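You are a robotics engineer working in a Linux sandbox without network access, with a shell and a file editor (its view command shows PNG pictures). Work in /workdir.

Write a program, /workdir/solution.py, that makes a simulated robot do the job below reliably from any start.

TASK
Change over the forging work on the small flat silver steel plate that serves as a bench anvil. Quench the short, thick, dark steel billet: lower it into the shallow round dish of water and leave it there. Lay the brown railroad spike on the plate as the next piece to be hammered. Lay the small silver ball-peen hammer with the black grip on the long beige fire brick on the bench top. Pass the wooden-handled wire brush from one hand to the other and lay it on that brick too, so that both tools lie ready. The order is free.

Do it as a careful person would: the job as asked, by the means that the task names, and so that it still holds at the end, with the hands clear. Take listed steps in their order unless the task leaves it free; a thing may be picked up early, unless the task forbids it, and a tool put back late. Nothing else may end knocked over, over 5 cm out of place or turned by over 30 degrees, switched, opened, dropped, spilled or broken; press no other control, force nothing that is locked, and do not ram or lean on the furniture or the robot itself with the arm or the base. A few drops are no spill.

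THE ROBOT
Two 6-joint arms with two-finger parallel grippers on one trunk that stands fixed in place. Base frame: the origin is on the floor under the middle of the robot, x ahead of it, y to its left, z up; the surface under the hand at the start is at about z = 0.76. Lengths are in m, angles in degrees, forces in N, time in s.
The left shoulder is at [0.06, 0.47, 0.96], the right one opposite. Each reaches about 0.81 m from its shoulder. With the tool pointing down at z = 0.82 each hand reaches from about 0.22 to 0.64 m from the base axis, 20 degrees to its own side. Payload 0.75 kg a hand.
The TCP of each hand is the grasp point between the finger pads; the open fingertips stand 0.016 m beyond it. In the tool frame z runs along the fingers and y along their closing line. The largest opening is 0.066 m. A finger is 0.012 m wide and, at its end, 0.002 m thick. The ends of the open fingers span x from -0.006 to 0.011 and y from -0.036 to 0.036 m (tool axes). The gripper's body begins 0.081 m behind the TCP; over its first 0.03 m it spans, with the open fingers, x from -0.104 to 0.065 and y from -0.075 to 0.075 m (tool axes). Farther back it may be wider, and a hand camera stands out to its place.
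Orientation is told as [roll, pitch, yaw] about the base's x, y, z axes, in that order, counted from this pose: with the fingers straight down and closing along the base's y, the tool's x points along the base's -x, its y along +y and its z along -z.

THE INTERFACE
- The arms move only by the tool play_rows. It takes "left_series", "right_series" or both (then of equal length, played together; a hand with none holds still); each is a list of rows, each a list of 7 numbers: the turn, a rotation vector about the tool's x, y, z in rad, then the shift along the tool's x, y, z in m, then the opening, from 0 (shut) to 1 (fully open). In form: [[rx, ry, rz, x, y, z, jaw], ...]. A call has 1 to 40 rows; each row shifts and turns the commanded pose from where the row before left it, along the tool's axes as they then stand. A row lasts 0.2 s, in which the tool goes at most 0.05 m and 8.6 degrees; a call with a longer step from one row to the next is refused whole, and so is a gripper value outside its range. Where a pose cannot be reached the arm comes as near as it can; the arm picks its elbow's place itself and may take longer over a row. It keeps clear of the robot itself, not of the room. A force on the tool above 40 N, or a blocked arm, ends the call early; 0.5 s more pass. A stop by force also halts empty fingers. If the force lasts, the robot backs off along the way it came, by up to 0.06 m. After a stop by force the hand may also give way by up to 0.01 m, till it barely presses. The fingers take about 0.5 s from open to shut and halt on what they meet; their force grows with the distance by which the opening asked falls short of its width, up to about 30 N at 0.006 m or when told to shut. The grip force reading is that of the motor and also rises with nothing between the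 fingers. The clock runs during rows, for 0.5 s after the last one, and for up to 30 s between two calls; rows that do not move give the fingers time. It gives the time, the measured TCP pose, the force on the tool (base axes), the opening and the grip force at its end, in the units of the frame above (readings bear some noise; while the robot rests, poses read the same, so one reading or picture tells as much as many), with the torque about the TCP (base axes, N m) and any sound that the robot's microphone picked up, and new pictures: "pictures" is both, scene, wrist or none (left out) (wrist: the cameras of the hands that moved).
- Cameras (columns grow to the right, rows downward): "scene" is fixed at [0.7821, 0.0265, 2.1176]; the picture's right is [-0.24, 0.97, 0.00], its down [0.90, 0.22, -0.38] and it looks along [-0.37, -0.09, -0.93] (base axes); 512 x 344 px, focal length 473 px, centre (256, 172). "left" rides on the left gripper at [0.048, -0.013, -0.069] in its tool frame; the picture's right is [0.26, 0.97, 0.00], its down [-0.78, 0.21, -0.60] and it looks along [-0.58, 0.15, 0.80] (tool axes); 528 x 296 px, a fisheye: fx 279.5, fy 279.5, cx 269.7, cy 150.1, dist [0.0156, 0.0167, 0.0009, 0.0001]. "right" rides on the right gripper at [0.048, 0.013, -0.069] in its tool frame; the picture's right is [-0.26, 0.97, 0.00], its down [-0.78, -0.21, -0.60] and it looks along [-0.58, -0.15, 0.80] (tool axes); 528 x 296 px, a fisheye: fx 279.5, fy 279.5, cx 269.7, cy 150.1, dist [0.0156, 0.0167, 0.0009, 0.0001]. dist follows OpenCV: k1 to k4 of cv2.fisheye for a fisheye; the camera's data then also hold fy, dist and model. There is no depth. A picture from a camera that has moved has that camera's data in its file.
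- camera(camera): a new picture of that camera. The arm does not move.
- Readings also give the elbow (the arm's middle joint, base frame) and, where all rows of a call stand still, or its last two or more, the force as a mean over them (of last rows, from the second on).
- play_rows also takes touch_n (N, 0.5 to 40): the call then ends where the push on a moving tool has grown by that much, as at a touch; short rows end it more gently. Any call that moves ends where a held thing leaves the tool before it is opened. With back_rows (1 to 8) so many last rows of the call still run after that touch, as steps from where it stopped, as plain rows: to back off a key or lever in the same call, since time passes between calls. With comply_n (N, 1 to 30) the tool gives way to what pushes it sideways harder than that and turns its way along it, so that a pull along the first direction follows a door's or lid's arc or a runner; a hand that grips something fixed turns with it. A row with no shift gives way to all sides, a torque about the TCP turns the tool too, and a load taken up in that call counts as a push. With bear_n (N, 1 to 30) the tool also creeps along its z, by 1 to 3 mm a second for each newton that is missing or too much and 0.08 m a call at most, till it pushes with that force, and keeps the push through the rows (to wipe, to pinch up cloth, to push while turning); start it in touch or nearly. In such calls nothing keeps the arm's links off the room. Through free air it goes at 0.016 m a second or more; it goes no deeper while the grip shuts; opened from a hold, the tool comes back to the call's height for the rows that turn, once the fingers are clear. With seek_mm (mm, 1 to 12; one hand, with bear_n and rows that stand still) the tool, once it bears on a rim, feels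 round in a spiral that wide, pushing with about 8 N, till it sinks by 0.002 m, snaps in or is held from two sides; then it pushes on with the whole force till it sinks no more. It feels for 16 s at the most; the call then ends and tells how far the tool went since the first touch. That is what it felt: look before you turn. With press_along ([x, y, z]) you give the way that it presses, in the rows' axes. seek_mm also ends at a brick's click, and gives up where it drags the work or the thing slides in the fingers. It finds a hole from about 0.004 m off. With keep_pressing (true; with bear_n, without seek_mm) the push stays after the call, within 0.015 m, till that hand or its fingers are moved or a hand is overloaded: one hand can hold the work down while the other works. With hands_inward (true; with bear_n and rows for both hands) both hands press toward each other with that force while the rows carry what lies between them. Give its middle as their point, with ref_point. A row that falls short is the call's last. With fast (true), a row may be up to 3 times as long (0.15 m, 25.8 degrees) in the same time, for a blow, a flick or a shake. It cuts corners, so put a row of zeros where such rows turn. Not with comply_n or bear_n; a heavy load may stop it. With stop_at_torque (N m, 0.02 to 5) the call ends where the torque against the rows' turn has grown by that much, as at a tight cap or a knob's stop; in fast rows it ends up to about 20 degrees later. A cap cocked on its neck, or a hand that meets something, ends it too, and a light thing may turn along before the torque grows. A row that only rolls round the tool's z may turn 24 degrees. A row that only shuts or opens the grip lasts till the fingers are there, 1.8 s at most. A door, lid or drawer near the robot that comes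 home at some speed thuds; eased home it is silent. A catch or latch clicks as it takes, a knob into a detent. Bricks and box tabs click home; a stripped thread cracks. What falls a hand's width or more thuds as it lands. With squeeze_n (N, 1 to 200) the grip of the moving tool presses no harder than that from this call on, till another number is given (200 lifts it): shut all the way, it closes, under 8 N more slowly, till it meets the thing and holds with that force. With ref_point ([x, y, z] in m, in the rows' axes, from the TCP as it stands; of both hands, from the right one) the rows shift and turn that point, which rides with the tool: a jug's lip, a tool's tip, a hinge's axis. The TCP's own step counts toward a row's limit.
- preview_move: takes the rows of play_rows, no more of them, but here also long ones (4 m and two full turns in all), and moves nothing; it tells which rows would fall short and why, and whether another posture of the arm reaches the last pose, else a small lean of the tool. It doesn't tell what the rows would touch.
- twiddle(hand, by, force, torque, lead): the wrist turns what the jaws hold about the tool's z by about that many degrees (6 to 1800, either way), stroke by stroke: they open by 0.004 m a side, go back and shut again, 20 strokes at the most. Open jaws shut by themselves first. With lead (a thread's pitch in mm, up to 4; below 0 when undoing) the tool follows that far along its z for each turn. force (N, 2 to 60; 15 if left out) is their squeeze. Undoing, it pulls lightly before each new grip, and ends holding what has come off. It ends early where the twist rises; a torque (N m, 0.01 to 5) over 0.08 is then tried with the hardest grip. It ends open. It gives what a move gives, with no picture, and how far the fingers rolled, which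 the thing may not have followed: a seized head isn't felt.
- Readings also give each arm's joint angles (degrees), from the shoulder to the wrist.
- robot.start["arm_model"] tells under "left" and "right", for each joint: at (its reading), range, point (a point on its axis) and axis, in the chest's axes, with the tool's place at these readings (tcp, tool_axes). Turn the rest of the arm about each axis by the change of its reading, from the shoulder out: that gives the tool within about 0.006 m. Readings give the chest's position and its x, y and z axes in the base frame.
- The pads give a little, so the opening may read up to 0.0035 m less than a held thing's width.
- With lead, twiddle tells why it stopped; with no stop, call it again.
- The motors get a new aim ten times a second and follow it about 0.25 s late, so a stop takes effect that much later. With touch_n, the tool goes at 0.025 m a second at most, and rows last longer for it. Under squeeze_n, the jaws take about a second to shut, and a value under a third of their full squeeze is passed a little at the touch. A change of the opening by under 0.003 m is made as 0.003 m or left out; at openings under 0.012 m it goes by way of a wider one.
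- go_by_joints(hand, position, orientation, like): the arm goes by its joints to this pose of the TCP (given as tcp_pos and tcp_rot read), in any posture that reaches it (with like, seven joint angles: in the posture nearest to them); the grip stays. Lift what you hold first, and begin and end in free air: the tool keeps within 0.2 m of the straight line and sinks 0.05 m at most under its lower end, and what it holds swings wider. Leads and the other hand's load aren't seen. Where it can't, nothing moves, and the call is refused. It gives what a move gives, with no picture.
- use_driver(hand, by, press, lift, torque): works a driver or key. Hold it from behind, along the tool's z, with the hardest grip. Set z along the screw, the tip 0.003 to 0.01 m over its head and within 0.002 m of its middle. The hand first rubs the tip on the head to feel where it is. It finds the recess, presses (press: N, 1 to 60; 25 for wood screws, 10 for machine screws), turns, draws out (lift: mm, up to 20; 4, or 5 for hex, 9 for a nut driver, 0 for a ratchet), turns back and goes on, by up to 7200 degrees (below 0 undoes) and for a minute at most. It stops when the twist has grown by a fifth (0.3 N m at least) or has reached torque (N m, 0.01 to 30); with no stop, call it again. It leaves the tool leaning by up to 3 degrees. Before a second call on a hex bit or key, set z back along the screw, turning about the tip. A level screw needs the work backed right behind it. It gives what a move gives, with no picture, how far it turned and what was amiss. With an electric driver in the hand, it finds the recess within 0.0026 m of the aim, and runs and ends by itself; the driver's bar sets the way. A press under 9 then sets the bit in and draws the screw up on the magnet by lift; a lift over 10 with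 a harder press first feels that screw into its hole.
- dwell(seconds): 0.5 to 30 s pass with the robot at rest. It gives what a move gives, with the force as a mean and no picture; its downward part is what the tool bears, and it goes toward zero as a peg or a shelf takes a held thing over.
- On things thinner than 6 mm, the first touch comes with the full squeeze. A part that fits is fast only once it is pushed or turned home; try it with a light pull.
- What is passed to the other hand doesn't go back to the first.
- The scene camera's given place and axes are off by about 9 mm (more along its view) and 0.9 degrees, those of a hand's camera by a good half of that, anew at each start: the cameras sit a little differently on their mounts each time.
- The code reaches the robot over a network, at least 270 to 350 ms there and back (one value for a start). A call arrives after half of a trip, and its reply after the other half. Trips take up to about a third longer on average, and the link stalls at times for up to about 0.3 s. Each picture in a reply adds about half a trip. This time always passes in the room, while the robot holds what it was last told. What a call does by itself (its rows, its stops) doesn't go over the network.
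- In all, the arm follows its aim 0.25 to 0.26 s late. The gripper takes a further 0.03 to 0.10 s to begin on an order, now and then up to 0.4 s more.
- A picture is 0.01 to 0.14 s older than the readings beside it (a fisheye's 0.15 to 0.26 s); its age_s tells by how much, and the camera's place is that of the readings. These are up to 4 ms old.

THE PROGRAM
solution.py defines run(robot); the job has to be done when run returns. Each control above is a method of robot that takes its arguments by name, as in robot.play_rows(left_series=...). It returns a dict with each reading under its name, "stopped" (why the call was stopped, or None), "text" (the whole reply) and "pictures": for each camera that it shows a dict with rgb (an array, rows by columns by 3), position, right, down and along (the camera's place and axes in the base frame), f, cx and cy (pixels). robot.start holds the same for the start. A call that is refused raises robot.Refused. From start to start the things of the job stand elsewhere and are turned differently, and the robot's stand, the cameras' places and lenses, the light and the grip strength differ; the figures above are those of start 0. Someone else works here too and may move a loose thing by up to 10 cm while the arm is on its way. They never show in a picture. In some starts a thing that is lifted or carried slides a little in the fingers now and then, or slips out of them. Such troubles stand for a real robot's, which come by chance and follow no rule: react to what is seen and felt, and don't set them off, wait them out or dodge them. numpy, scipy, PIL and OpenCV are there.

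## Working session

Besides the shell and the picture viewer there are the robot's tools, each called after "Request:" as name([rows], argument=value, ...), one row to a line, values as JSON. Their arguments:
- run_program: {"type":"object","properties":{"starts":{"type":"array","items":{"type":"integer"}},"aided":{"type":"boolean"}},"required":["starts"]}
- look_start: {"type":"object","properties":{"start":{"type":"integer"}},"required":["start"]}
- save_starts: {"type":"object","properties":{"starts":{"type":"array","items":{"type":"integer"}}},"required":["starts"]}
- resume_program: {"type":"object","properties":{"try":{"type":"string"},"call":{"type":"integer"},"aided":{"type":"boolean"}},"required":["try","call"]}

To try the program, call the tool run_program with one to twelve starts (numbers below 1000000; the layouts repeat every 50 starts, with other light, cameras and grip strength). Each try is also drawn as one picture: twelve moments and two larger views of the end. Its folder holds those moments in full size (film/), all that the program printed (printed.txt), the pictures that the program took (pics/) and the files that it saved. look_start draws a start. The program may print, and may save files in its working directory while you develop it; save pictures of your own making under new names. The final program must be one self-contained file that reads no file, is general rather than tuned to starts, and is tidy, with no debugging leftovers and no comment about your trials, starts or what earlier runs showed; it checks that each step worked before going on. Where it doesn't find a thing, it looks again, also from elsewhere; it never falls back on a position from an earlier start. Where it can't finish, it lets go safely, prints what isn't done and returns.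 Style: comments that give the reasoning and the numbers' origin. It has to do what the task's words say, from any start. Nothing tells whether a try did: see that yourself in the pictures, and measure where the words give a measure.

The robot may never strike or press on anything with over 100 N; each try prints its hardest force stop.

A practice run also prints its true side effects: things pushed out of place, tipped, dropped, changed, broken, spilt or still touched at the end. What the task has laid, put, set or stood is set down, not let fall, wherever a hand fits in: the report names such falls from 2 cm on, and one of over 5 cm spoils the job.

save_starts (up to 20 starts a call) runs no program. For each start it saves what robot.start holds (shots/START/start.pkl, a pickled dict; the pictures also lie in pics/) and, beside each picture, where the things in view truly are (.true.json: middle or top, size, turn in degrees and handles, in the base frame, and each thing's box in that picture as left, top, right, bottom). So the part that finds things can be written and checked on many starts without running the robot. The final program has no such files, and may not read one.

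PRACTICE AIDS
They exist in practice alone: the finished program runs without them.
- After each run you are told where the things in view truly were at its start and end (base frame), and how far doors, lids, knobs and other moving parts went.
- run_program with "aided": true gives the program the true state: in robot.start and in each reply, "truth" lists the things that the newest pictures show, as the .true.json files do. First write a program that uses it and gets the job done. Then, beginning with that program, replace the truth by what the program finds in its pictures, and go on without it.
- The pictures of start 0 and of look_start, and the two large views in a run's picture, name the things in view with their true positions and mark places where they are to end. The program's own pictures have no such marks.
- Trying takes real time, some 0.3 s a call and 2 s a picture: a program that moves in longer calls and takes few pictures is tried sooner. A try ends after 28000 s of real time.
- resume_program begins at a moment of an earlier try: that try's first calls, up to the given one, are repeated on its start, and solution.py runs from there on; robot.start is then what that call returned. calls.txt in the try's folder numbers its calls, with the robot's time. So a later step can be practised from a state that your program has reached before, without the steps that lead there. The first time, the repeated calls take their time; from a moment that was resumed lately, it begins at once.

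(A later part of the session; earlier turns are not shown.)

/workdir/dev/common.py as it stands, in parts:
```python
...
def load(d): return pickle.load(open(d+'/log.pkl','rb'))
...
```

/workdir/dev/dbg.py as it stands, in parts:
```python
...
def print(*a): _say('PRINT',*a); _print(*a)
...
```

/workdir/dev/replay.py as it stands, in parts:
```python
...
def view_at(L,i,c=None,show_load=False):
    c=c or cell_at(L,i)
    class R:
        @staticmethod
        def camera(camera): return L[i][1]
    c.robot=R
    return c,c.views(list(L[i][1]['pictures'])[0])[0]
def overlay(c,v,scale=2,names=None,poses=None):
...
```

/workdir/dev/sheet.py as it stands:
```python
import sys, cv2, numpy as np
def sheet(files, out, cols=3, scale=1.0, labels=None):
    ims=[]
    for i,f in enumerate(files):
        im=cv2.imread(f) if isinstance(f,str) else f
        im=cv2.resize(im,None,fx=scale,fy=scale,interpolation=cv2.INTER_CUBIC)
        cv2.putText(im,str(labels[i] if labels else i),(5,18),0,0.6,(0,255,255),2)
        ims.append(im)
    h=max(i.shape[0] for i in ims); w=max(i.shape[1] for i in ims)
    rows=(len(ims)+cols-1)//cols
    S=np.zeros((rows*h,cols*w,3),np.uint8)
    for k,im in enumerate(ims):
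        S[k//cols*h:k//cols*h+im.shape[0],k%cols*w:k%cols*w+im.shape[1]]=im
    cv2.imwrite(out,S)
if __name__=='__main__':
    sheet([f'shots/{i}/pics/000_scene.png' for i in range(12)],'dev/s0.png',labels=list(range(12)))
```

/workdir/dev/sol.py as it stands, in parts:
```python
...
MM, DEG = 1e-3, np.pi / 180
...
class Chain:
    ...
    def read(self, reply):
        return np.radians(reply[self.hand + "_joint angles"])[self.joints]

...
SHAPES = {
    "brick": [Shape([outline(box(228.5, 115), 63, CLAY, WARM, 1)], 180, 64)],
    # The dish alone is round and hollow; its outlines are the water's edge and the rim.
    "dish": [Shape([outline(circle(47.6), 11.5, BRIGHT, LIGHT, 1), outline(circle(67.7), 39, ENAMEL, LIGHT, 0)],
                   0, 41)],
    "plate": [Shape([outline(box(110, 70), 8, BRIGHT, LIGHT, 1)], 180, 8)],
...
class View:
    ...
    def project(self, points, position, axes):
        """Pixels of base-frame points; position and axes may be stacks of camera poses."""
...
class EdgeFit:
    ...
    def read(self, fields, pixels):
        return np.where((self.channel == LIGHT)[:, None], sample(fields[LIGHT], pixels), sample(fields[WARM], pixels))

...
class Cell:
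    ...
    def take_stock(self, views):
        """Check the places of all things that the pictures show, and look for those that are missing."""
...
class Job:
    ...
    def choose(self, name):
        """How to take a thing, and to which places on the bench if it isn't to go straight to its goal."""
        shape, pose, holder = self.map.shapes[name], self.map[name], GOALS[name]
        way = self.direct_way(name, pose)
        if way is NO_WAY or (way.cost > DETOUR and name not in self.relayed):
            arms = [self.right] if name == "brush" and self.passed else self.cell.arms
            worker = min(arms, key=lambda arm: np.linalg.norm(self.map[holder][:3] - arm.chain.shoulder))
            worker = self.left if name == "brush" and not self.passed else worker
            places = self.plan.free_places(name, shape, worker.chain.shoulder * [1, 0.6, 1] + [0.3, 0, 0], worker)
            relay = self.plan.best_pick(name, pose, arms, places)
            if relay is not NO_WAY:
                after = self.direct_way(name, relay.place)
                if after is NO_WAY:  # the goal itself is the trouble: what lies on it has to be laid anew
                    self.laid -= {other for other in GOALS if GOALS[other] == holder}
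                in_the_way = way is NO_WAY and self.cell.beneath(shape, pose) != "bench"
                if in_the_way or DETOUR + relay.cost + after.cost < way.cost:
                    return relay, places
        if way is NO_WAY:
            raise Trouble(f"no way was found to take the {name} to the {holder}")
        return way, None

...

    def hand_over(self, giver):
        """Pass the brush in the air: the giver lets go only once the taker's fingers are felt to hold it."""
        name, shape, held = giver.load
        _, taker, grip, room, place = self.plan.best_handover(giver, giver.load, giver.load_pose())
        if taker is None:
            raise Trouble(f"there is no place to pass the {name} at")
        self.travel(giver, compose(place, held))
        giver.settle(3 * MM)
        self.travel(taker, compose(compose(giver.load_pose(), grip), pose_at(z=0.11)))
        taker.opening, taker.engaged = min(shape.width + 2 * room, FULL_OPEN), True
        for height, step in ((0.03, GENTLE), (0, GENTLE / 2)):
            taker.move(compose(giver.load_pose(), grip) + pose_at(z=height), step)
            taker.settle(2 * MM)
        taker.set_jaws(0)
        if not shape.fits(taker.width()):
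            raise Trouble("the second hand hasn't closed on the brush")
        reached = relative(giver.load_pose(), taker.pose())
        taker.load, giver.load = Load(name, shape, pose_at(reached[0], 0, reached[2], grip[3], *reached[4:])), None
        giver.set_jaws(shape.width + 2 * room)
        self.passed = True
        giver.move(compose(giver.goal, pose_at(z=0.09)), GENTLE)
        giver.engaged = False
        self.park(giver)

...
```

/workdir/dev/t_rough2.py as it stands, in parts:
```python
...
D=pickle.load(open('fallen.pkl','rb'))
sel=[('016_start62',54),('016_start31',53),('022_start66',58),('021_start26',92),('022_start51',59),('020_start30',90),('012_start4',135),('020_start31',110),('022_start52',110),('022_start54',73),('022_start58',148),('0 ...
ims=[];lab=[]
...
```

Request:
run_program(starts=[51,58,62,53,56,60,61,64,67,68,70,71], aided=true)

```text
start 51: the program ran to its end; ended at 212 s after 97 calls; force stops 0; side effects: brush was dropped, not set down; wire brush was let fall 5 cm into its place; picture: runs/023_start51/film.png
truly, at the start (base frame, m): steel billet middle [0.42, 0.02, 0.779], turned -90.0 degrees; flux dish middle [0.478, 0.206, 0.781], turned 127.0 degrees; railroad spike middle [0.332, 0.031, 0.768], turned 94.0 degrees; steel plate middle [0.42, 0.02, 0.764], turned -90.0 degrees; ball-peen hammer middle [0.31, -0.294, 0.77], turned -90.0 degrees; large fire brick middle [0.535, -0.214, 0.792], turned 107.0 degrees; wire brush middle [0.27, 0.15, 0.78], turned -90.0 degrees
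truly, at the end (base frame, m): steel billet middle [0.482, 0.204, 0.775], turned -76.0 degrees; flux dish middle [0.48, 0.204, 0.781], turned 128.0 degrees; railroad spike middle [0.332, 0.032, 0.768], turned 94.0 degrees; steel plate middle [0.42, 0.02, 0.764], turned -90.0 degrees; ball-peen hammer middle [0.518, -0.253, 0.833], turned -74.0 degrees; large fire brick middle [0.535, -0.214, 0.792], turned 106.0 degrees; wire brush middle [0.365, 0.017, 0.783], turned -95.0 degrees
truly, parts that move: right bench drawer slides from 0 (shut) to 330 (open) mm: 0 at the start, 0 to 0 on the way, 0 at the end; wrench jaw slides from -12 (shut) to 30 (open) mm: -0 at the start, -0 to -0 on the way, -0 at the end; wrench nut turns from -1080 (shut) to 2700 (open) degrees: -0 at the start, -0 to -0 on the way, -0 at the end; box jaw tongs rein turns from -7 (shut) to 28 (open) degrees: -0.1 at the start, -0.1 to -0.1 on the way, -0.1 at the end; left bench drawer slides from 0 (shut) to 330 (open) mm: 0 at the start, 0 to 0 on the way, 0 at the end
Trouble: the brush has slipped out of the left hand.
Trouble: no way was found to take the brush to the brick.
Trouble: no way was found to take the spike to the plate.
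Trouble: no way was found to take the spike to the plate.
Trouble: no way was found to take the brush to the brick.
Trouble: no way was found to take the brush to the brick.
Trouble: no way was found to take the spike to the plate.
Trouble: no way was found to take the spike to the plate.
Trouble: no way was found to take the brush to the brick.
Trouble: no way was found to take the brush to the brick.
Trouble: no way was found to take the spike to the plate.
Trouble: no way was found to take the spike to the plate.
Trouble: no way was found to take the brush to the brick.
Trouble: no way was found to take the spike to the plate.
Not done: the brush isn't seen to lie on the brick.
Not done: the spike isn't seen to lie on the plate.

start 58: the program ran to its end; ended at 372 s after 177 calls; force stops 0; side effects: none; picture: runs/023_start58/film.png
truly, at the start (base frame, m): steel billet middle [0.42, 0.02, 0.779], turned -90.0 degrees; flux dish middle [0.413, 0.23, 0.781], turned -157.0 degrees; railroad spike middle [0.404, -0.078, 0.768], turned -172.0 degrees; steel plate middle [0.42, 0.02, 0.764], turned -90.0 degrees; ball-peen hammer middle [0.31, -0.294, 0.77], turned -90.0 degrees; large fire brick middle [0.567, -0.274, 0.792], turned -94.0 degrees; wire brush middle [0.27, 0.15, 0.78], turned -90.0 degrees; right bench drawer middle [0.378, -0.32, 0.644], slid to 0.0 (shut 0.0, open 0.33)
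truly, at the end (base frame, m): steel billet middle [0.416, 0.228, 0.775], turned -74.0 degrees; flux dish middle [0.415, 0.228, 0.781], turned -157.0 degrees; railroad spike middle [0.43, 0.031, 0.776], turned -90.0 degrees; steel plate middle [0.42, 0.02, 0.764], turned -90.0 degrees; ball-peen hammer middle [0.539, -0.3, 0.833], turned -94.0 degrees; large fire brick middle [0.567, -0.274, 0.792], turned -94.0 degrees; wire brush middle [0.606, -0.26, 0.844], turned -101.0 degrees
truly, parts that move: right bench drawer slides from 0 (shut) to 330 (open) mm: 0 at the start, 0 to 0 on the way, 0 at the end; wrench jaw slides from -12 (shut) to 30 (open) mm: -0 at the start, -0 to -0 on the way, -0 at the end; wrench nut turns from -1080 (shut) to 2700 (open) degrees: -0 at the start, -0 to -0 on the way, -0 at the end; box jaw tongs rein turns from -7 (shut) to 28 (open) degrees: -0.1 at the start, -0.1 to -0.1 on the way, -0.1 at the end; left bench drawer slides from 0 (shut) to 330 (open) mm: 0 at the start, 0 to 0 on the way, 0 at the end
Trouble: the brush has slipped out of the right hand.

start 62: the program ran to its end; ended at 394 s after 183 calls; force stops 0; side effects: none; picture: runs/023_start62/film.png
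truly, at the start (base frame, m): steel billet middle [0.42, 0.07, 0.779], turned -90.0 degrees; flux dish middle [0.568, 0.27, 0.781], turned 145.0 degrees; railroad spike middle [0.337, 0.049, 0.768], turned -90.0 degrees; steel plate middle [0.42, 0.07, 0.764], turned -90.0 degrees; ball-peen hammer middle [0.31, -0.244, 0.77], turned -90.0 degrees; large fire brick middle [0.568, -0.246, 0.792], turned -92.0 degrees; wire brush middle [0.316, 0.307, 0.78], turned -40.0 degrees; right bench drawer middle [0.378, -0.27, 0.644], slid to 0.0 (shut 0.0, open 0.33); pipe wrench middle [0.728, 0.215, 0.773], turned -90.0 degrees
truly, at the end (base frame, m): flux dish middle [0.571, 0.268, 0.781], turned 145.0 degrees; railroad spike middle [0.428, 0.073, 0.776], turned -90.0 degrees; steel plate middle [0.42, 0.069, 0.764], turned -90.0 degrees; ball-peen hammer middle [0.536, -0.271, 0.833], turned -94.0 degrees; large fire brick middle [0.568, -0.246, 0.792], turned -92.0 degrees; wire brush middle [0.598, -0.268, 0.844], turned 80.0 degrees
truly, parts that move: right bench drawer slides from 0 (shut) to 330 (open) mm: 0 at the start, 0 to 0 on the way, 0 at the end; wrench jaw slides from -12 (shut) to 30 (open) mm: -0 at the start, -0 to -0 on the way, -0 at the end; wrench nut turns from -1080 (shut) to 2700 (open) degrees: -0 at the start, -0 to -0 on the way, -0 at the end; left bench drawer slides from 0 (shut) to 330 (open) mm: 0 at the start, 0 to 0 on the way, 0 at the end; box jaw tongs rein turns from -7 (shut) to 28 (open) degrees: -0.1 at the start, -0.1 to -0.1 on the way, -0.1 at the end
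Trouble: the hammer has slipped out of the right hand.
Trouble: the brush has slipped out of the left hand.

start 53: the program ran to its end; ended at 371 s after 174 calls; force stops 0; side effects: none; picture: runs/023_start53/film.png
truly, at the start (base frame, m): steel billet middle [0.42, 0.07, 0.779], turned -90.0 degrees; flux dish middle [0.485, 0.315, 0.781], turned -179.0 degrees; railroad spike middle [0.321, 0.059, 0.768], turned 91.0 degrees; steel plate middle [0.42, 0.07, 0.764], turned -90.0 degrees; ball-peen hammer middle [0.31, -0.244, 0.77], turned -90.0 degrees; large fire brick middle [0.52, -0.283, 0.792], turned -66.0 degrees; wire brush middle [0.27, 0.2, 0.78], turned -90.0 degrees; right bench drawer middle [0.378, -0.27, 0.644], slid to 0.0 (shut 0.0, open 0.33); pipe wrench middle [0.728, 0.215, 0.773], turned -90.0 degrees
truly, at the end (base frame, m): flux dish middle [0.485, 0.315, 0.781], turned -179.0 degrees; railroad spike middle [0.417, 0.061, 0.776], turned 90.0 degrees; steel plate middle [0.42, 0.07, 0.764], turned -90.0 degrees; ball-peen hammer middle [0.506, -0.324, 0.833], turned -66.0 degrees; large fire brick middle [0.52, -0.283, 0.792], turned -66.0 degrees; wire brush middle [0.546, -0.251, 0.844], turned -72.0 degrees
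truly, parts that move: right bench drawer slides from 0 (shut) to 330 (open) mm: 0 at the start, 0 to 0 on the way, 0 at the end; wrench jaw slides from -12 (shut) to 30 (open) mm: -0 at the start, -0 to -0 on the way, -0 at the end; wrench nut turns from -1080 (shut) to 2700 (open) degrees: -0 at the start, -0 to -0 on the way, -0 at the end; left bench drawer slides from 0 (shut) to 330 (open) mm: 0 at the start, 0 to 0 on the way, 0 at the end; grinding wheel turns from 0 (shut) to 360 (open) degrees: 0 at the start, 0 to 0 on the way, 0 at the end; box jaw tongs rein turns from -7 (shut) to 28 (open) degrees: -0.1 at the start, -0.1 to -0.1 on the way, -0.1 at the end; grinder switch turns from -22 (shut) to 22 (open) degrees: -22 at the start, -22 to -22 on the way, -22 at the end; forge door turns from 0 (shut) to 100 (open) degrees: 0 at the start, 0 to 0 on the way, 0 at the end
Trouble: the brush has slipped out of the right hand.
Trouble: the spike has slipped out of the left hand.
Trouble: no way was found to take the spike to the plate.
Trouble: no way was found to take the spike to the plate.

start 56: the program ran to its end; ended at 381 s after 177 calls; force stops 0; side effects: brush was dropped, not set down; wire brush was let fall 11 cm into its place; picture: runs/023_start56/film.png
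truly, at the start (base frame, m): steel billet middle [0.42, 0.07, 0.779], turned -90.0 degrees; flux dish middle [0.527, 0.237, 0.781], turned 78.0 degrees; railroad spike middle [0.323, 0.109, 0.768], turned 93.0 degrees; steel plate middle [0.42, 0.07, 0.764], turned -90.0 degrees; ball-peen hammer middle [0.31, -0.244, 0.77], turned -90.0 degrees; large fire brick middle [0.545, -0.207, 0.792], turned 141.0 degrees; wire brush middle [0.27, 0.2, 0.78], turned -90.0 degrees; right bench drawer middle [0.378, -0.27, 0.644], slid to 0.0 (shut 0.0, open 0.33); pipe wrench middle [0.728, 0.215, 0.773], turned -90.0 degrees
truly, at the end (base frame, m): flux dish middle [0.532, 0.232, 0.781], turned 78.0 degrees; railroad spike middle [0.417, 0.061, 0.776], turned 90.0 degrees; steel plate middle [0.42, 0.07, 0.764], turned -90.0 degrees; ball-peen hammer middle [0.55, -0.251, 0.833], turned -39.0 degrees; large fire brick middle [0.545, -0.207, 0.792], turned 141.0 degrees; wire brush middle [0.455, -0.083, 0.778], turned 13.0 degrees
truly, parts that move: right bench drawer slides from 0 (shut) to 330 (open) mm: 0 at the start, 0 to 0 on the way, 0 at the end; wrench jaw slides from -12 (shut) to 30 (open) mm: -0 at the start, -0 to -0 on the way, -0 at the end; wrench nut turns from -1080 (shut) to 2700 (open) degrees: -0 at the start, -0 to -0 on the way, -0 at the end; box jaw tongs rein turns from -7 (shut) to 28 (open) degrees: -0.1 at the start, -0.1 to -0.1 on the way, -0.1 at the end; left bench drawer slides from 0 (shut) to 330 (open) mm: 0 at the start, 0 to 0 on the way, 0 at the end
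Trouble: the brush has slipped out of the right hand.
Trouble: no way was found to take the brush to the brick.
Trouble: the billet has slipped out of the left hand.
Trouble: no way was found to take the brush to the brick.
Trouble: no way was found to take the brush to the brick.
Trouble: no way was found to take the brush to the brick.
Trouble: no way was found to take the brush to the brick.
Trouble: no way was found to take the brush to the brick.
Not done: the brush isn't seen to lie on the brick.

start 60: the program ran to its end; ended at 357 s after 171 calls; force stops 0; side effects: none; picture: runs/023_start60/film.png
truly, at the start (base frame, m): steel billet middle [0.42, 0.02, 0.779], turned -90.0 degrees; flux dish middle [0.57, 0.174, 0.781], turned -172.0 degrees; railroad spike middle [0.337, -0.001, 0.768], turned -90.0 degrees; steel plate middle [0.42, 0.02, 0.764], turned -90.0 degrees; ball-peen hammer middle [0.31, -0.294, 0.77], turned -90.0 degrees; large fire brick middle [0.508, -0.28, 0.792], turned 126.0 degrees; wire brush middle [0.26, 0.064, 0.78], turned -92.0 degrees; pipe wrench middle [0.728, 0.165, 0.773], turned -90.0 degrees
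truly, at the end (base frame, m): flux dish middle [0.569, 0.175, 0.781], turned -171.0 degrees; railroad spike middle [0.427, 0.021, 0.776], turned -90.0 degrees; steel plate middle [0.421, 0.019, 0.764], turned -90.0 degrees; ball-peen hammer middle [0.498, -0.325, 0.833], turned -55.0 degrees; large fire brick middle [0.508, -0.28, 0.792], turned 126.0 degrees; wire brush middle [0.554, -0.28, 0.838], turned 127.0 degrees
truly, parts that move: right bench drawer slides from 0 (shut) to 330 (open) mm: 0 at the start, 0 to 0 on the way, 0 at the end; wrench jaw slides from -12 (shut) to 30 (open) mm: -0 at the start, -0 to -0 on the way, -0 at the end; wrench nut turns from -1080 (shut) to 2700 (open) degrees: -0 at the start, -0 to -0 on the way, -0 at the end; left bench drawer slides from 0 (shut) to 330 (open) mm: 0 at the start, 0 to 0 on the way, 0 at the end; box jaw tongs rein turns from -7 (shut) to 28 (open) degrees: -0.1 at the start, -0.1 to -0.1 on the way, -0.1 at the end
Trouble: the hammer has slipped out of the right hand.
Trouble: the brush has slipped out of the left hand.

start 61: the program ran to its end; ended at 373 s after 162 calls; force stops 0; side effects: ball-peen hammer was let fall 4 cm into its place; picture: runs/023_start61/film.png
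truly, at the start (base frame, m): steel billet middle [0.42, 0.07, 0.779], turned -90.0 degrees; flux dish middle [0.536, 0.312, 0.781], turned -27.0 degrees; railroad spike middle [0.339, 0.103, 0.768], turned -90.0 degrees; steel plate middle [0.42, 0.07, 0.764], turned -90.0 degrees; ball-peen hammer middle [0.31, -0.244, 0.77], turned -90.0 degrees; large fire brick middle [0.519, -0.263, 0.792], turned -30.0 degrees; wire brush middle [0.264, 0.117, 0.78], turned -91.0 degrees; pipe wrench middle [0.728, 0.215, 0.773], turned -90.0 degrees
truly, at the end (base frame, m): flux dish middle [0.538, 0.311, 0.781], turned -27.0 degrees; railroad spike middle [0.431, 0.073, 0.776], turned -90.0 degrees; steel plate middle [0.42, 0.07, 0.764], turned -90.0 degrees; ball-peen hammer middle [0.399, -0.223, 0.821], turned -139.0 degrees; large fire brick middle [0.517, -0.265, 0.792], turned -29.0 degrees; wire brush middle [0.527, -0.294, 0.842], turned 151.0 degrees
truly, parts that move: right bench drawer slides from 0 (shut) to 330 (open) mm: 0 at the start, 0 to 0 on the way, 0 at the end; wrench jaw slides from -12 (shut) to 30 (open) mm: -0 at the start, -0 to -0 on the way, -0 at the end; wrench nut turns from -1080 (shut) to 2700 (open) degrees: -0 at the start, -0 to -0 on the way, -0 at the end; box jaw tongs rein turns from -7 (shut) to 28 (open) degrees: -0.1 at the start, -0.1 to -0.1 on the way, -0.1 at the end; grinding wheel turns from 0 (shut) to 360 (open) degrees: 0 at the start, 0 to 0 on the way, 0 at the end; forge door turns from 0 (shut) to 100 (open) degrees: 0 at the start, 0 to 0 on the way, 0 at the end
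Trouble: the hammer has slipped out of the right hand.
Trouble: no way was found to take the hammer to the brick.
Trouble: the brush has slipped out of the right hand.
Trouble: no way was found to take the hammer to the brick.
Trouble: no way was found to take the hammer to the brick.
Trouble: no way was found to take the hammer to the brick.
Trouble: no way was found to take the hammer to the brick.
Trouble: no way was found to take the hammer to the brick.
Not done: the hammer isn't seen to lie on the brick.

start 64: the program ran to its end; ended at 375 s after 171 calls; force stops 0; side effects: brush was dropped, not set down; picture: runs/023_start64/film.png
truly, at the start (base frame, m): steel billet middle [0.42, 0.02, 0.779], turned -90.0 degrees; flux dish middle [0.542, 0.074, 0.781], turned -88.0 degrees; railroad spike middle [0.337, -0.001, 0.768], turned -90.0 degrees; steel plate middle [0.42, 0.02, 0.764], turned -90.0 degrees; ball-peen hammer middle [0.31, -0.294, 0.77], turned -90.0 degrees; large fire brick middle [0.553, -0.191, 0.792], turned -87.0 degrees; wire brush middle [0.361, 0.241, 0.78], turned 57.0 degrees; pipe wrench middle [0.728, 0.165, 0.773], turned -90.0 degrees; right bench drawer middle [0.378, -0.32, 0.644], slid to 0.0 (shut 0.0, open 0.33); wrench nut middle [0.753, 0.035, 0.777], turned to -0.0 degrees (shut -1080.0, open 2700.0); left bench drawer middle [0.378, 0.46, 0.644], slid to 0.0 (shut 0.0, open 0.33)
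truly, at the end (base frame, m): flux dish middle [0.543, 0.073, 0.781], turned -88.0 degrees; railroad spike middle [0.447, 0.022, 0.776], turned -89.0 degrees; steel plate middle [0.42, 0.02, 0.764], turned -90.0 degrees; ball-peen hammer middle [0.524, -0.223, 0.833], turned -87.0 degrees; large fire brick middle [0.553, -0.191, 0.792], turned -87.0 degrees; wire brush middle [0.601, -0.043, 0.778], turned 155.0 degrees
truly, parts that move: right bench drawer slides from 0 (shut) to 330 (open) mm: 0 at the start, 0 to 0 on the way, 0 at the end; wrench nut turns from -1080 (shut) to 2700 (open) degrees: -0 at the start, -0 to -0 on the way, -0 at the end; left bench drawer slides from 0 (shut) to 330 (open) mm: 0 at the start, 0 to 0 on the way, 0 at the end; wrench jaw slides from -12 (shut) to 30 (open) mm: -0 at the start, -0 to -0 on the way, -0 at the end; box jaw tongs rein turns from -7 (shut) to 28 (open) degrees: -0.1 at the start, -0.1 to -0.1 on the way, -0.1 at the end; igniter button slides from 0 (shut) to 8 (open) mm: -0 at the start, -0 to -0 on the way, -0 at the end
Trouble: the brush has slipped out of the right hand.
Trouble: no way was found to take the brush to the brick.
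Trouble: the spike has slipped out of the left hand.
Trouble: no way was found to take the brush to the brick.
Trouble: no way was found to take the brush to the brick.
Trouble: no way was found to take the brush to the brick.
Trouble: no way was found to take the brush to the brick.
Trouble: no way was found to take the brush to the brick.
Not done: the brush isn't seen to lie on the brick.

start 67: the program ran to its end; ended at 433 s after 200 calls; force stops 0; side effects: brush was dropped, not set down; wire brush was let fall 5 cm into its place; picture: runs/023_start67/film.png
truly, at the start (base frame, m): steel billet middle [0.42, -0.03, 0.779], turned -90.0 degrees; flux dish middle [0.515, 0.14, 0.781], turned -111.0 degrees; railroad spike middle [0.288, -0.13, 0.768], turned 32.0 degrees; steel plate middle [0.42, -0.03, 0.764], turned -90.0 degrees; ball-peen hammer middle [0.31, -0.344, 0.77], turned -90.0 degrees; large fire brick middle [0.514, -0.314, 0.792], turned 9.0 degrees; wire brush middle [0.265, 0.183, 0.78], turned 84.0 degrees; right bench drawer middle [0.378, -0.37, 0.644], slid to 0.0 (shut 0.0, open 0.33); wrench jaw middle [0.738, -0.068, 0.777], slid to -0.0 (shut -0.012, open 0.03); hand file middle [0.715, -0.378, 0.769], turned -91.0 degrees
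truly, at the end (base frame, m): steel billet middle [0.519, 0.136, 0.775], turned -60.0 degrees; flux dish middle [0.518, 0.137, 0.781], turned -111.0 degrees; railroad spike middle [0.416, -0.033, 0.776], turned 90.0 degrees; steel plate middle [0.419, -0.03, 0.764], turned -90.0 degrees; ball-peen hammer middle [0.488, -0.283, 0.833], turned -172.0 degrees; large fire brick middle [0.514, -0.314, 0.792], turned 9.0 degrees; wire brush middle [0.507, -0.351, 0.838], turned 9.0 degrees
truly, parts that move: right bench drawer slides from 0 (shut) to 330 (open) mm: 0 at the start, 0 to 0 on the way, 0 at the end; wrench jaw slides from -12 (shut) to 30 (open) mm: -0 at the start, -0 to -0 on the way, -0 at the end; wrench nut turns from -1080 (shut) to 2700 (open) degrees: -0 at the start, -0 to -0 on the way, -0 at the end; box jaw tongs rein turns from -7 (shut) to 28 (open) degrees: -0.1 at the start, -0.1 to -0.1 on the way, -0.1 at the end; left bench drawer slides from 0 (shut) to 330 (open) mm: 0 at the start, 0 to 0 on the way, 0 at the end; grinder switch turns from -22 (shut) to 22 (open) degrees: -22 at the start, -22 to -22 on the way, -22 at the end; grinding wheel turns from 0 (shut) to 360 (open) degrees: 0 at the start, 0 to 0 on the way, 0 at the end
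Trouble: the brush has slipped out of the right hand.
Trouble: no way was found to take the brush to the brick.
Trouble: the spike has slipped out of the right hand.

start 68: the program ran to its end; ended at 392 s after 181 calls; force stops 0; side effects: none; picture: runs/023_start68/film.png
truly, at the start (base frame, m): steel billet middle [0.42, 0.02, 0.779], turned -90.0 degrees; flux dish middle [0.465, 0.171, 0.781], turned 11.0 degrees; railroad spike middle [0.284, 0.041, 0.768], turned 60.0 degrees; steel plate middle [0.42, 0.02, 0.764], turned -90.0 degrees; ball-peen hammer middle [0.31, -0.294, 0.77], turned -90.0 degrees; large fire brick middle [0.472, -0.244, 0.792], turned -71.0 degrees; wire brush middle [0.283, 0.282, 0.78], turned 63.0 degrees; left bench drawer middle [0.378, 0.46, 0.644], slid to 0.0 (shut 0.0, open 0.33); pipe wrench middle [0.728, 0.165, 0.773], turned -90.0 degrees
truly, at the end (base frame, m): flux dish middle [0.469, 0.167, 0.781], turned 11.0 degrees; railroad spike middle [0.419, 0.01, 0.776], turned 90.0 degrees; steel plate middle [0.42, 0.02, 0.764], turned -90.0 degrees; ball-peen hammer middle [0.453, -0.28, 0.833], turned -72.0 degrees; large fire brick middle [0.472, -0.244, 0.792], turned -71.0 degrees; wire brush middle [0.51, -0.252, 0.844], turned 102.0 degrees
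truly, parts that move: left bench drawer slides from 0 (shut) to 330 (open) mm: 0 at the start, 0 to 0 on the way, 0 at the end; right bench drawer slides from 0 (shut) to 330 (open) mm: 0 at the start, 0 to 0 on the way, 0 at the end; wrench jaw slides from -12 (shut) to 30 (open) mm: -0 at the start, -0 to -0 on the way, -0 at the end; wrench nut turns from -1080 (shut) to 2700 (open) degrees: -0 at the start, -0 to -0 on the way, -0 at the end; igniter button slides from 0 (shut) to 8 (open) mm: -0 at the start, -0 to -0 on the way, -0 at the end; box jaw tongs rein turns from -7 (shut) to 28 (open) degrees: -0.1 at the start, -0.1 to -0.1 on the way, -0.1 at the end
Trouble: the brush has slipped out of the right hand.
Trouble: the spike has slipped out of the left hand.

start 70: the program ran to its end; ended at 873 s after 280 calls; force stops 0; side effects: brush was dropped, not set down; picture: runs/023_start70/film.png
truly, at the start (base frame, m): steel billet middle [0.42, 0.02, 0.779], turned -90.0 degrees; flux dish middle [0.397, 0.219, 0.781], turned -38.0 degrees; railroad spike middle [0.337, -0.001, 0.768], turned -90.0 degrees; steel plate middle [0.42, 0.02, 0.764], turned -90.0 degrees; ball-peen hammer middle [0.31, -0.294, 0.77], turned -90.0 degrees; large fire brick middle [0.518, -0.287, 0.792], turned -58.0 degrees; wire brush middle [0.27, 0.15, 0.78], turned -90.0 degrees; pipe wrench middle [0.728, 0.165, 0.773], turned -90.0 degrees; wrench nut middle [0.753, 0.035, 0.777], turned to -0.0 degrees (shut -1080.0, open 2700.0); wrench jaw middle [0.738, -0.018, 0.777], slid to -0.0 (shut -0.012, open 0.03)
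truly, at the end (base frame, m): flux dish middle [0.4, 0.216, 0.781], turned -38.0 degrees; railroad spike middle [0.432, 0.022, 0.776], turned -90.0 degrees; steel plate middle [0.421, 0.02, 0.764], turned -91.0 degrees; ball-peen hammer middle [0.506, -0.331, 0.833], turned -59.0 degrees; large fire brick middle [0.518, -0.287, 0.792], turned -58.0 degrees; wire brush middle [0.094, 0.157, 0.06], turned 161.0 degrees
truly, parts that move: wrench nut turns from -1080 (shut) to 2700 (open) degrees: -0 at the start, -0 to -0 on the way, -0 at the end; wrench jaw slides from -12 (shut) to 30 (open) mm: -0 at the start, -0 to -0 on the way, -0 at the end; right bench drawer slides from 0 (shut) to 330 (open) mm: 0 at the start, 0 to 0 on the way, 0 at the end; left bench drawer slides from 0 (shut) to 330 (open) mm: 0 at the start, 0 to 0 on the way, 0 at the end; box jaw tongs rein turns from -7 (shut) to 28 (open) degrees: -0.1 at the start, -0.1 to -0.1 on the way, -0.1 at the end; grinding wheel turns from 0 (shut) to 360 (open) degrees: 0 at the start, 0 to 0 on the way, 0 at the end; grinder switch turns from -22 (shut) to 22 (open) degrees: -22 at the start, -22 to -22 on the way, -22 at the end; forge door turns from 0 (shut) to 100 (open) degrees: 0 at the start, 0 to 0 on the way, 0 at the end
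Trouble: the brush has slipped out of the left hand.
Trouble: the brush isn't to be seen.
Trouble: the billet has slipped out of the left hand.
Trouble: the brush isn't to be seen.
Trouble: the brush isn't to be seen.
Trouble: the brush isn't to be seen.
Trouble: the brush isn't to be seen.
Trouble: the brush isn't to be seen.
Not done: the brush isn't seen to lie on the brick.

start 71: the program ran to its end; ended at 246 s after 118 calls; force stops 0; side effects: spilled 5 ml or g; brush was dropped, not set down; something was spilt; wire brush was let fall 5 cm into its place; picture: runs/023_start71/film.png
truly, at the start (base frame, m): steel billet middle [0.42, 0.02, 0.779], turned -90.0 degrees; flux dish middle [0.39, 0.285, 0.781], turned 78.0 degrees; railroad spike middle [0.33, -0.04, 0.768], turned -91.0 degrees; steel plate middle [0.42, 0.02, 0.764], turned -90.0 degrees; ball-peen hammer middle [0.31, -0.294, 0.77], turned -90.0 degrees; large fire brick middle [0.543, -0.232, 0.792], turned -71.0 degrees; wire brush middle [0.27, 0.15, 0.78], turned -90.0 degrees; right bench drawer middle [0.378, -0.32, 0.644], slid to 0.0 (shut 0.0, open 0.33)
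truly, at the end (base frame, m): steel billet middle [0.392, 0.285, 0.775], turned -74.0 degrees; flux dish middle [0.39, 0.285, 0.781], turned 79.0 degrees; railroad spike middle [0.329, -0.04, 0.768], turned -90.0 degrees; steel plate middle [0.42, 0.02, 0.764], turned -90.0 degrees; ball-peen hammer middle [0.523, -0.269, 0.833], turned -72.0 degrees; large fire brick middle [0.543, -0.232, 0.792], turned -71.0 degrees; wire brush middle [0.353, 0.018, 0.774], turned -83.0 degrees
truly, parts that move: right bench drawer slides from 0 (shut) to 330 (open) mm: 0 at the start, 0 to 0 on the way, 0 at the end; wrench jaw slides from -12 (shut) to 30 (open) mm: -0 at the start, -0 to -0 on the way, -0 at the end; wrench nut turns from -1080 (shut) to 2700 (open) degrees: -0 at the start, -0 to -0 on the way, -0 at the end; box jaw tongs rein turns from -7 (shut) to 28 (open) degrees: -0.1 at the start, -0.1 to -0.1 on the way, -0.1 at the end; left bench drawer slides from 0 (shut) to 330 (open) mm: 0 at the start, 0 to 0 on the way, 0 at the end; igniter button slides from 0 (shut) to 8 (open) mm: -0 at the start, -0 to -0 on the way, -0 at the end
Trouble: the brush has slipped out of the left hand.
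Trouble: no way was found to take the brush to the brick.
Trouble: the billet has slipped out of the left hand.
Trouble: no way was found to take the spike to the plate.
Trouble: no way was found to take the spike to the plate.
Trouble: no way was found to take the brush to the brick.
Trouble: no way was found to take the brush to the brick.
Trouble: no way was found to take the spike to the plate.
Trouble: no way was found to take the spike to the plate.
Trouble: no way was found to take the brush to the brick.
Trouble: no way was found to take the brush to the brick.
Trouble: no way was found to take the spike to the plate.
Trouble: no way was found to take the spike to the plate.
Trouble: no way was found to take the brush to the brick.
Trouble: no way was found to take the spike to the plate.
Not done: the brush isn't seen to lie on the brick.
Not done: the spike isn't seen to lie on the plate.
```

```bash
cd /workdir/dev && cat > t_noway.py <<'E'
from replay import *
from sheet import sheet
import re
CASES=[('023_start51','brush'),('023_start56','brush'),('023_start61','hammer'),('023_start64','brush'),('023_start71','brush'),('022_start54','brush'),('021_start10','hammer'),('021_start11','hammer'),('021_start18','billet'),('023_start53','spike'),('023_start67','brush')]
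def case(run,name,which=1):
    L=pickle.load(open(f'../runs/{run}/log.pkl','rb')); tr=open(f'../runs/{run}/trace.txt').read().split('\n')
    idx=[int(l.split()[0]) for l in tr if f'no way was found to take the {name}' in l]
    i=idx[min(which,len(idx)-1)]
    i=max(k for k in range(i+1) if L[k][1].get('pictures') and 'scene' in L[k][1]['pictures'])
    if run[:3]<'023':
        st=L[i][1]['state']; 
        if st[1].get('brush') in('shape1','shape2'): st[1]['brush']='shape%d'%(int(st[1]['brush'][5])+1)
    c,v=view_at(L,i); c.fallen={name}; c.take_stock([v])
    passed=any('> deliver right' in l and 'hand_over' in ''.join(tr[:k]) and int(l.split()[0])<i for k,l in enumerate(tr))
    return c,v,passed
if __name__=='__main__':
    ims=[];lab=[];out=[]
    for run,name in CASES:
        c,v,passed=case(run,name)
        out.append((run,name,c.map.x.copy(),{n:SHAPES[n].index(s) for n,s in c.map.shapes.items()},passed,c.reply))
        im=overlay(c,v,3); u=v.project(c.map[name][:3],v.position,v.axes)*3
        im=cv2.copyMakeBorder(im,300,300,300,300,0)[int(u[1])+120:int(u[1])+480,int(u[0])+120:int(u[0])+480]
        ims.append(im); lab.append(run[:3]+run[9:]+' '+name+str(SHAPES[name].index(c.map.shapes[name]) if name in c.map.shapes else None))
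        print(run,name,np.round(np.r_[c.map[name][:3]*1000,c.map[name][3:]/DEG]),passed)
    pickle.dump(out,open('noway.pkl','wb')); sheet(ims,'a.png',cols=4,labels=lab)
E
python3 t_noway.py; python3 - <<'E'
import pickle,glob
for run in sorted(glob.glob('/workdir/runs/0[12]*')):
    try: tr=open(run+'/trace.txt').read()
    except: continue
    if 'slipped' in tr and 'FORCED' not in tr:
        L=pickle.load(open(run+'/log.pkl','rb'))
        for l in tr.split('\n'):
            if 'slipped' in l:
                i=int(l.split()[0]); print(run[14:],i,[L[k][1].get('left_grip_width') for k in (i-1,i)],(L[i][1].get('stopped') or '')[:80],len(L[i][1]['args']['left_series']),[int(x.split()[0]) for x in tr.split('\n') if 'grasp left brush' in x][:1])
E
```

```text
012_start4 74 [0.0294, 0.0] stopped in row 9 (left hand): the held thing left the tool; the commanded pose i 14 [69]
016_start19 60 [0.0275, 0.0] stopped in row 5 (left hand): the held thing left the tool; the commanded pose i 5 [57]
016_start31 49 [0.0293, 0.0] stopped in row 6 (left hand): the held thing left the tool; the commanded pose i 6 [43]
016_start62 50 [0.0293, 0.0] stopped in row 7 (left hand): the held thing left the tool; the commanded pose i 7 [46]
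020_start12 64 [0.0291, 0.0] stopped in row 4 (left hand): the held thing left the tool; the commanded pose i 4 [60]
020_start30 48 [0.0289, 0.0] stopped in row 6 (left hand): the held thing left the tool; the commanded pose i 9 [44]
020_start31 49 [0.0293, 0.0] stopped in row 9 (left hand): the held thing left the tool; the commanded pose i 9 [43]Traceback (most recent call last):
  File "/workdir/dev/t_noway.py", line 22, in <module>
    im=cv2.copyMakeBorder(im,300,300,300,300,0)[int(u[1])+120:int(u[1])+480,int(u[0])+120:int(u[0])+480]
                                                    ~^^^
IndexError: index 1 is out of bounds for axis 0 with size 1
```

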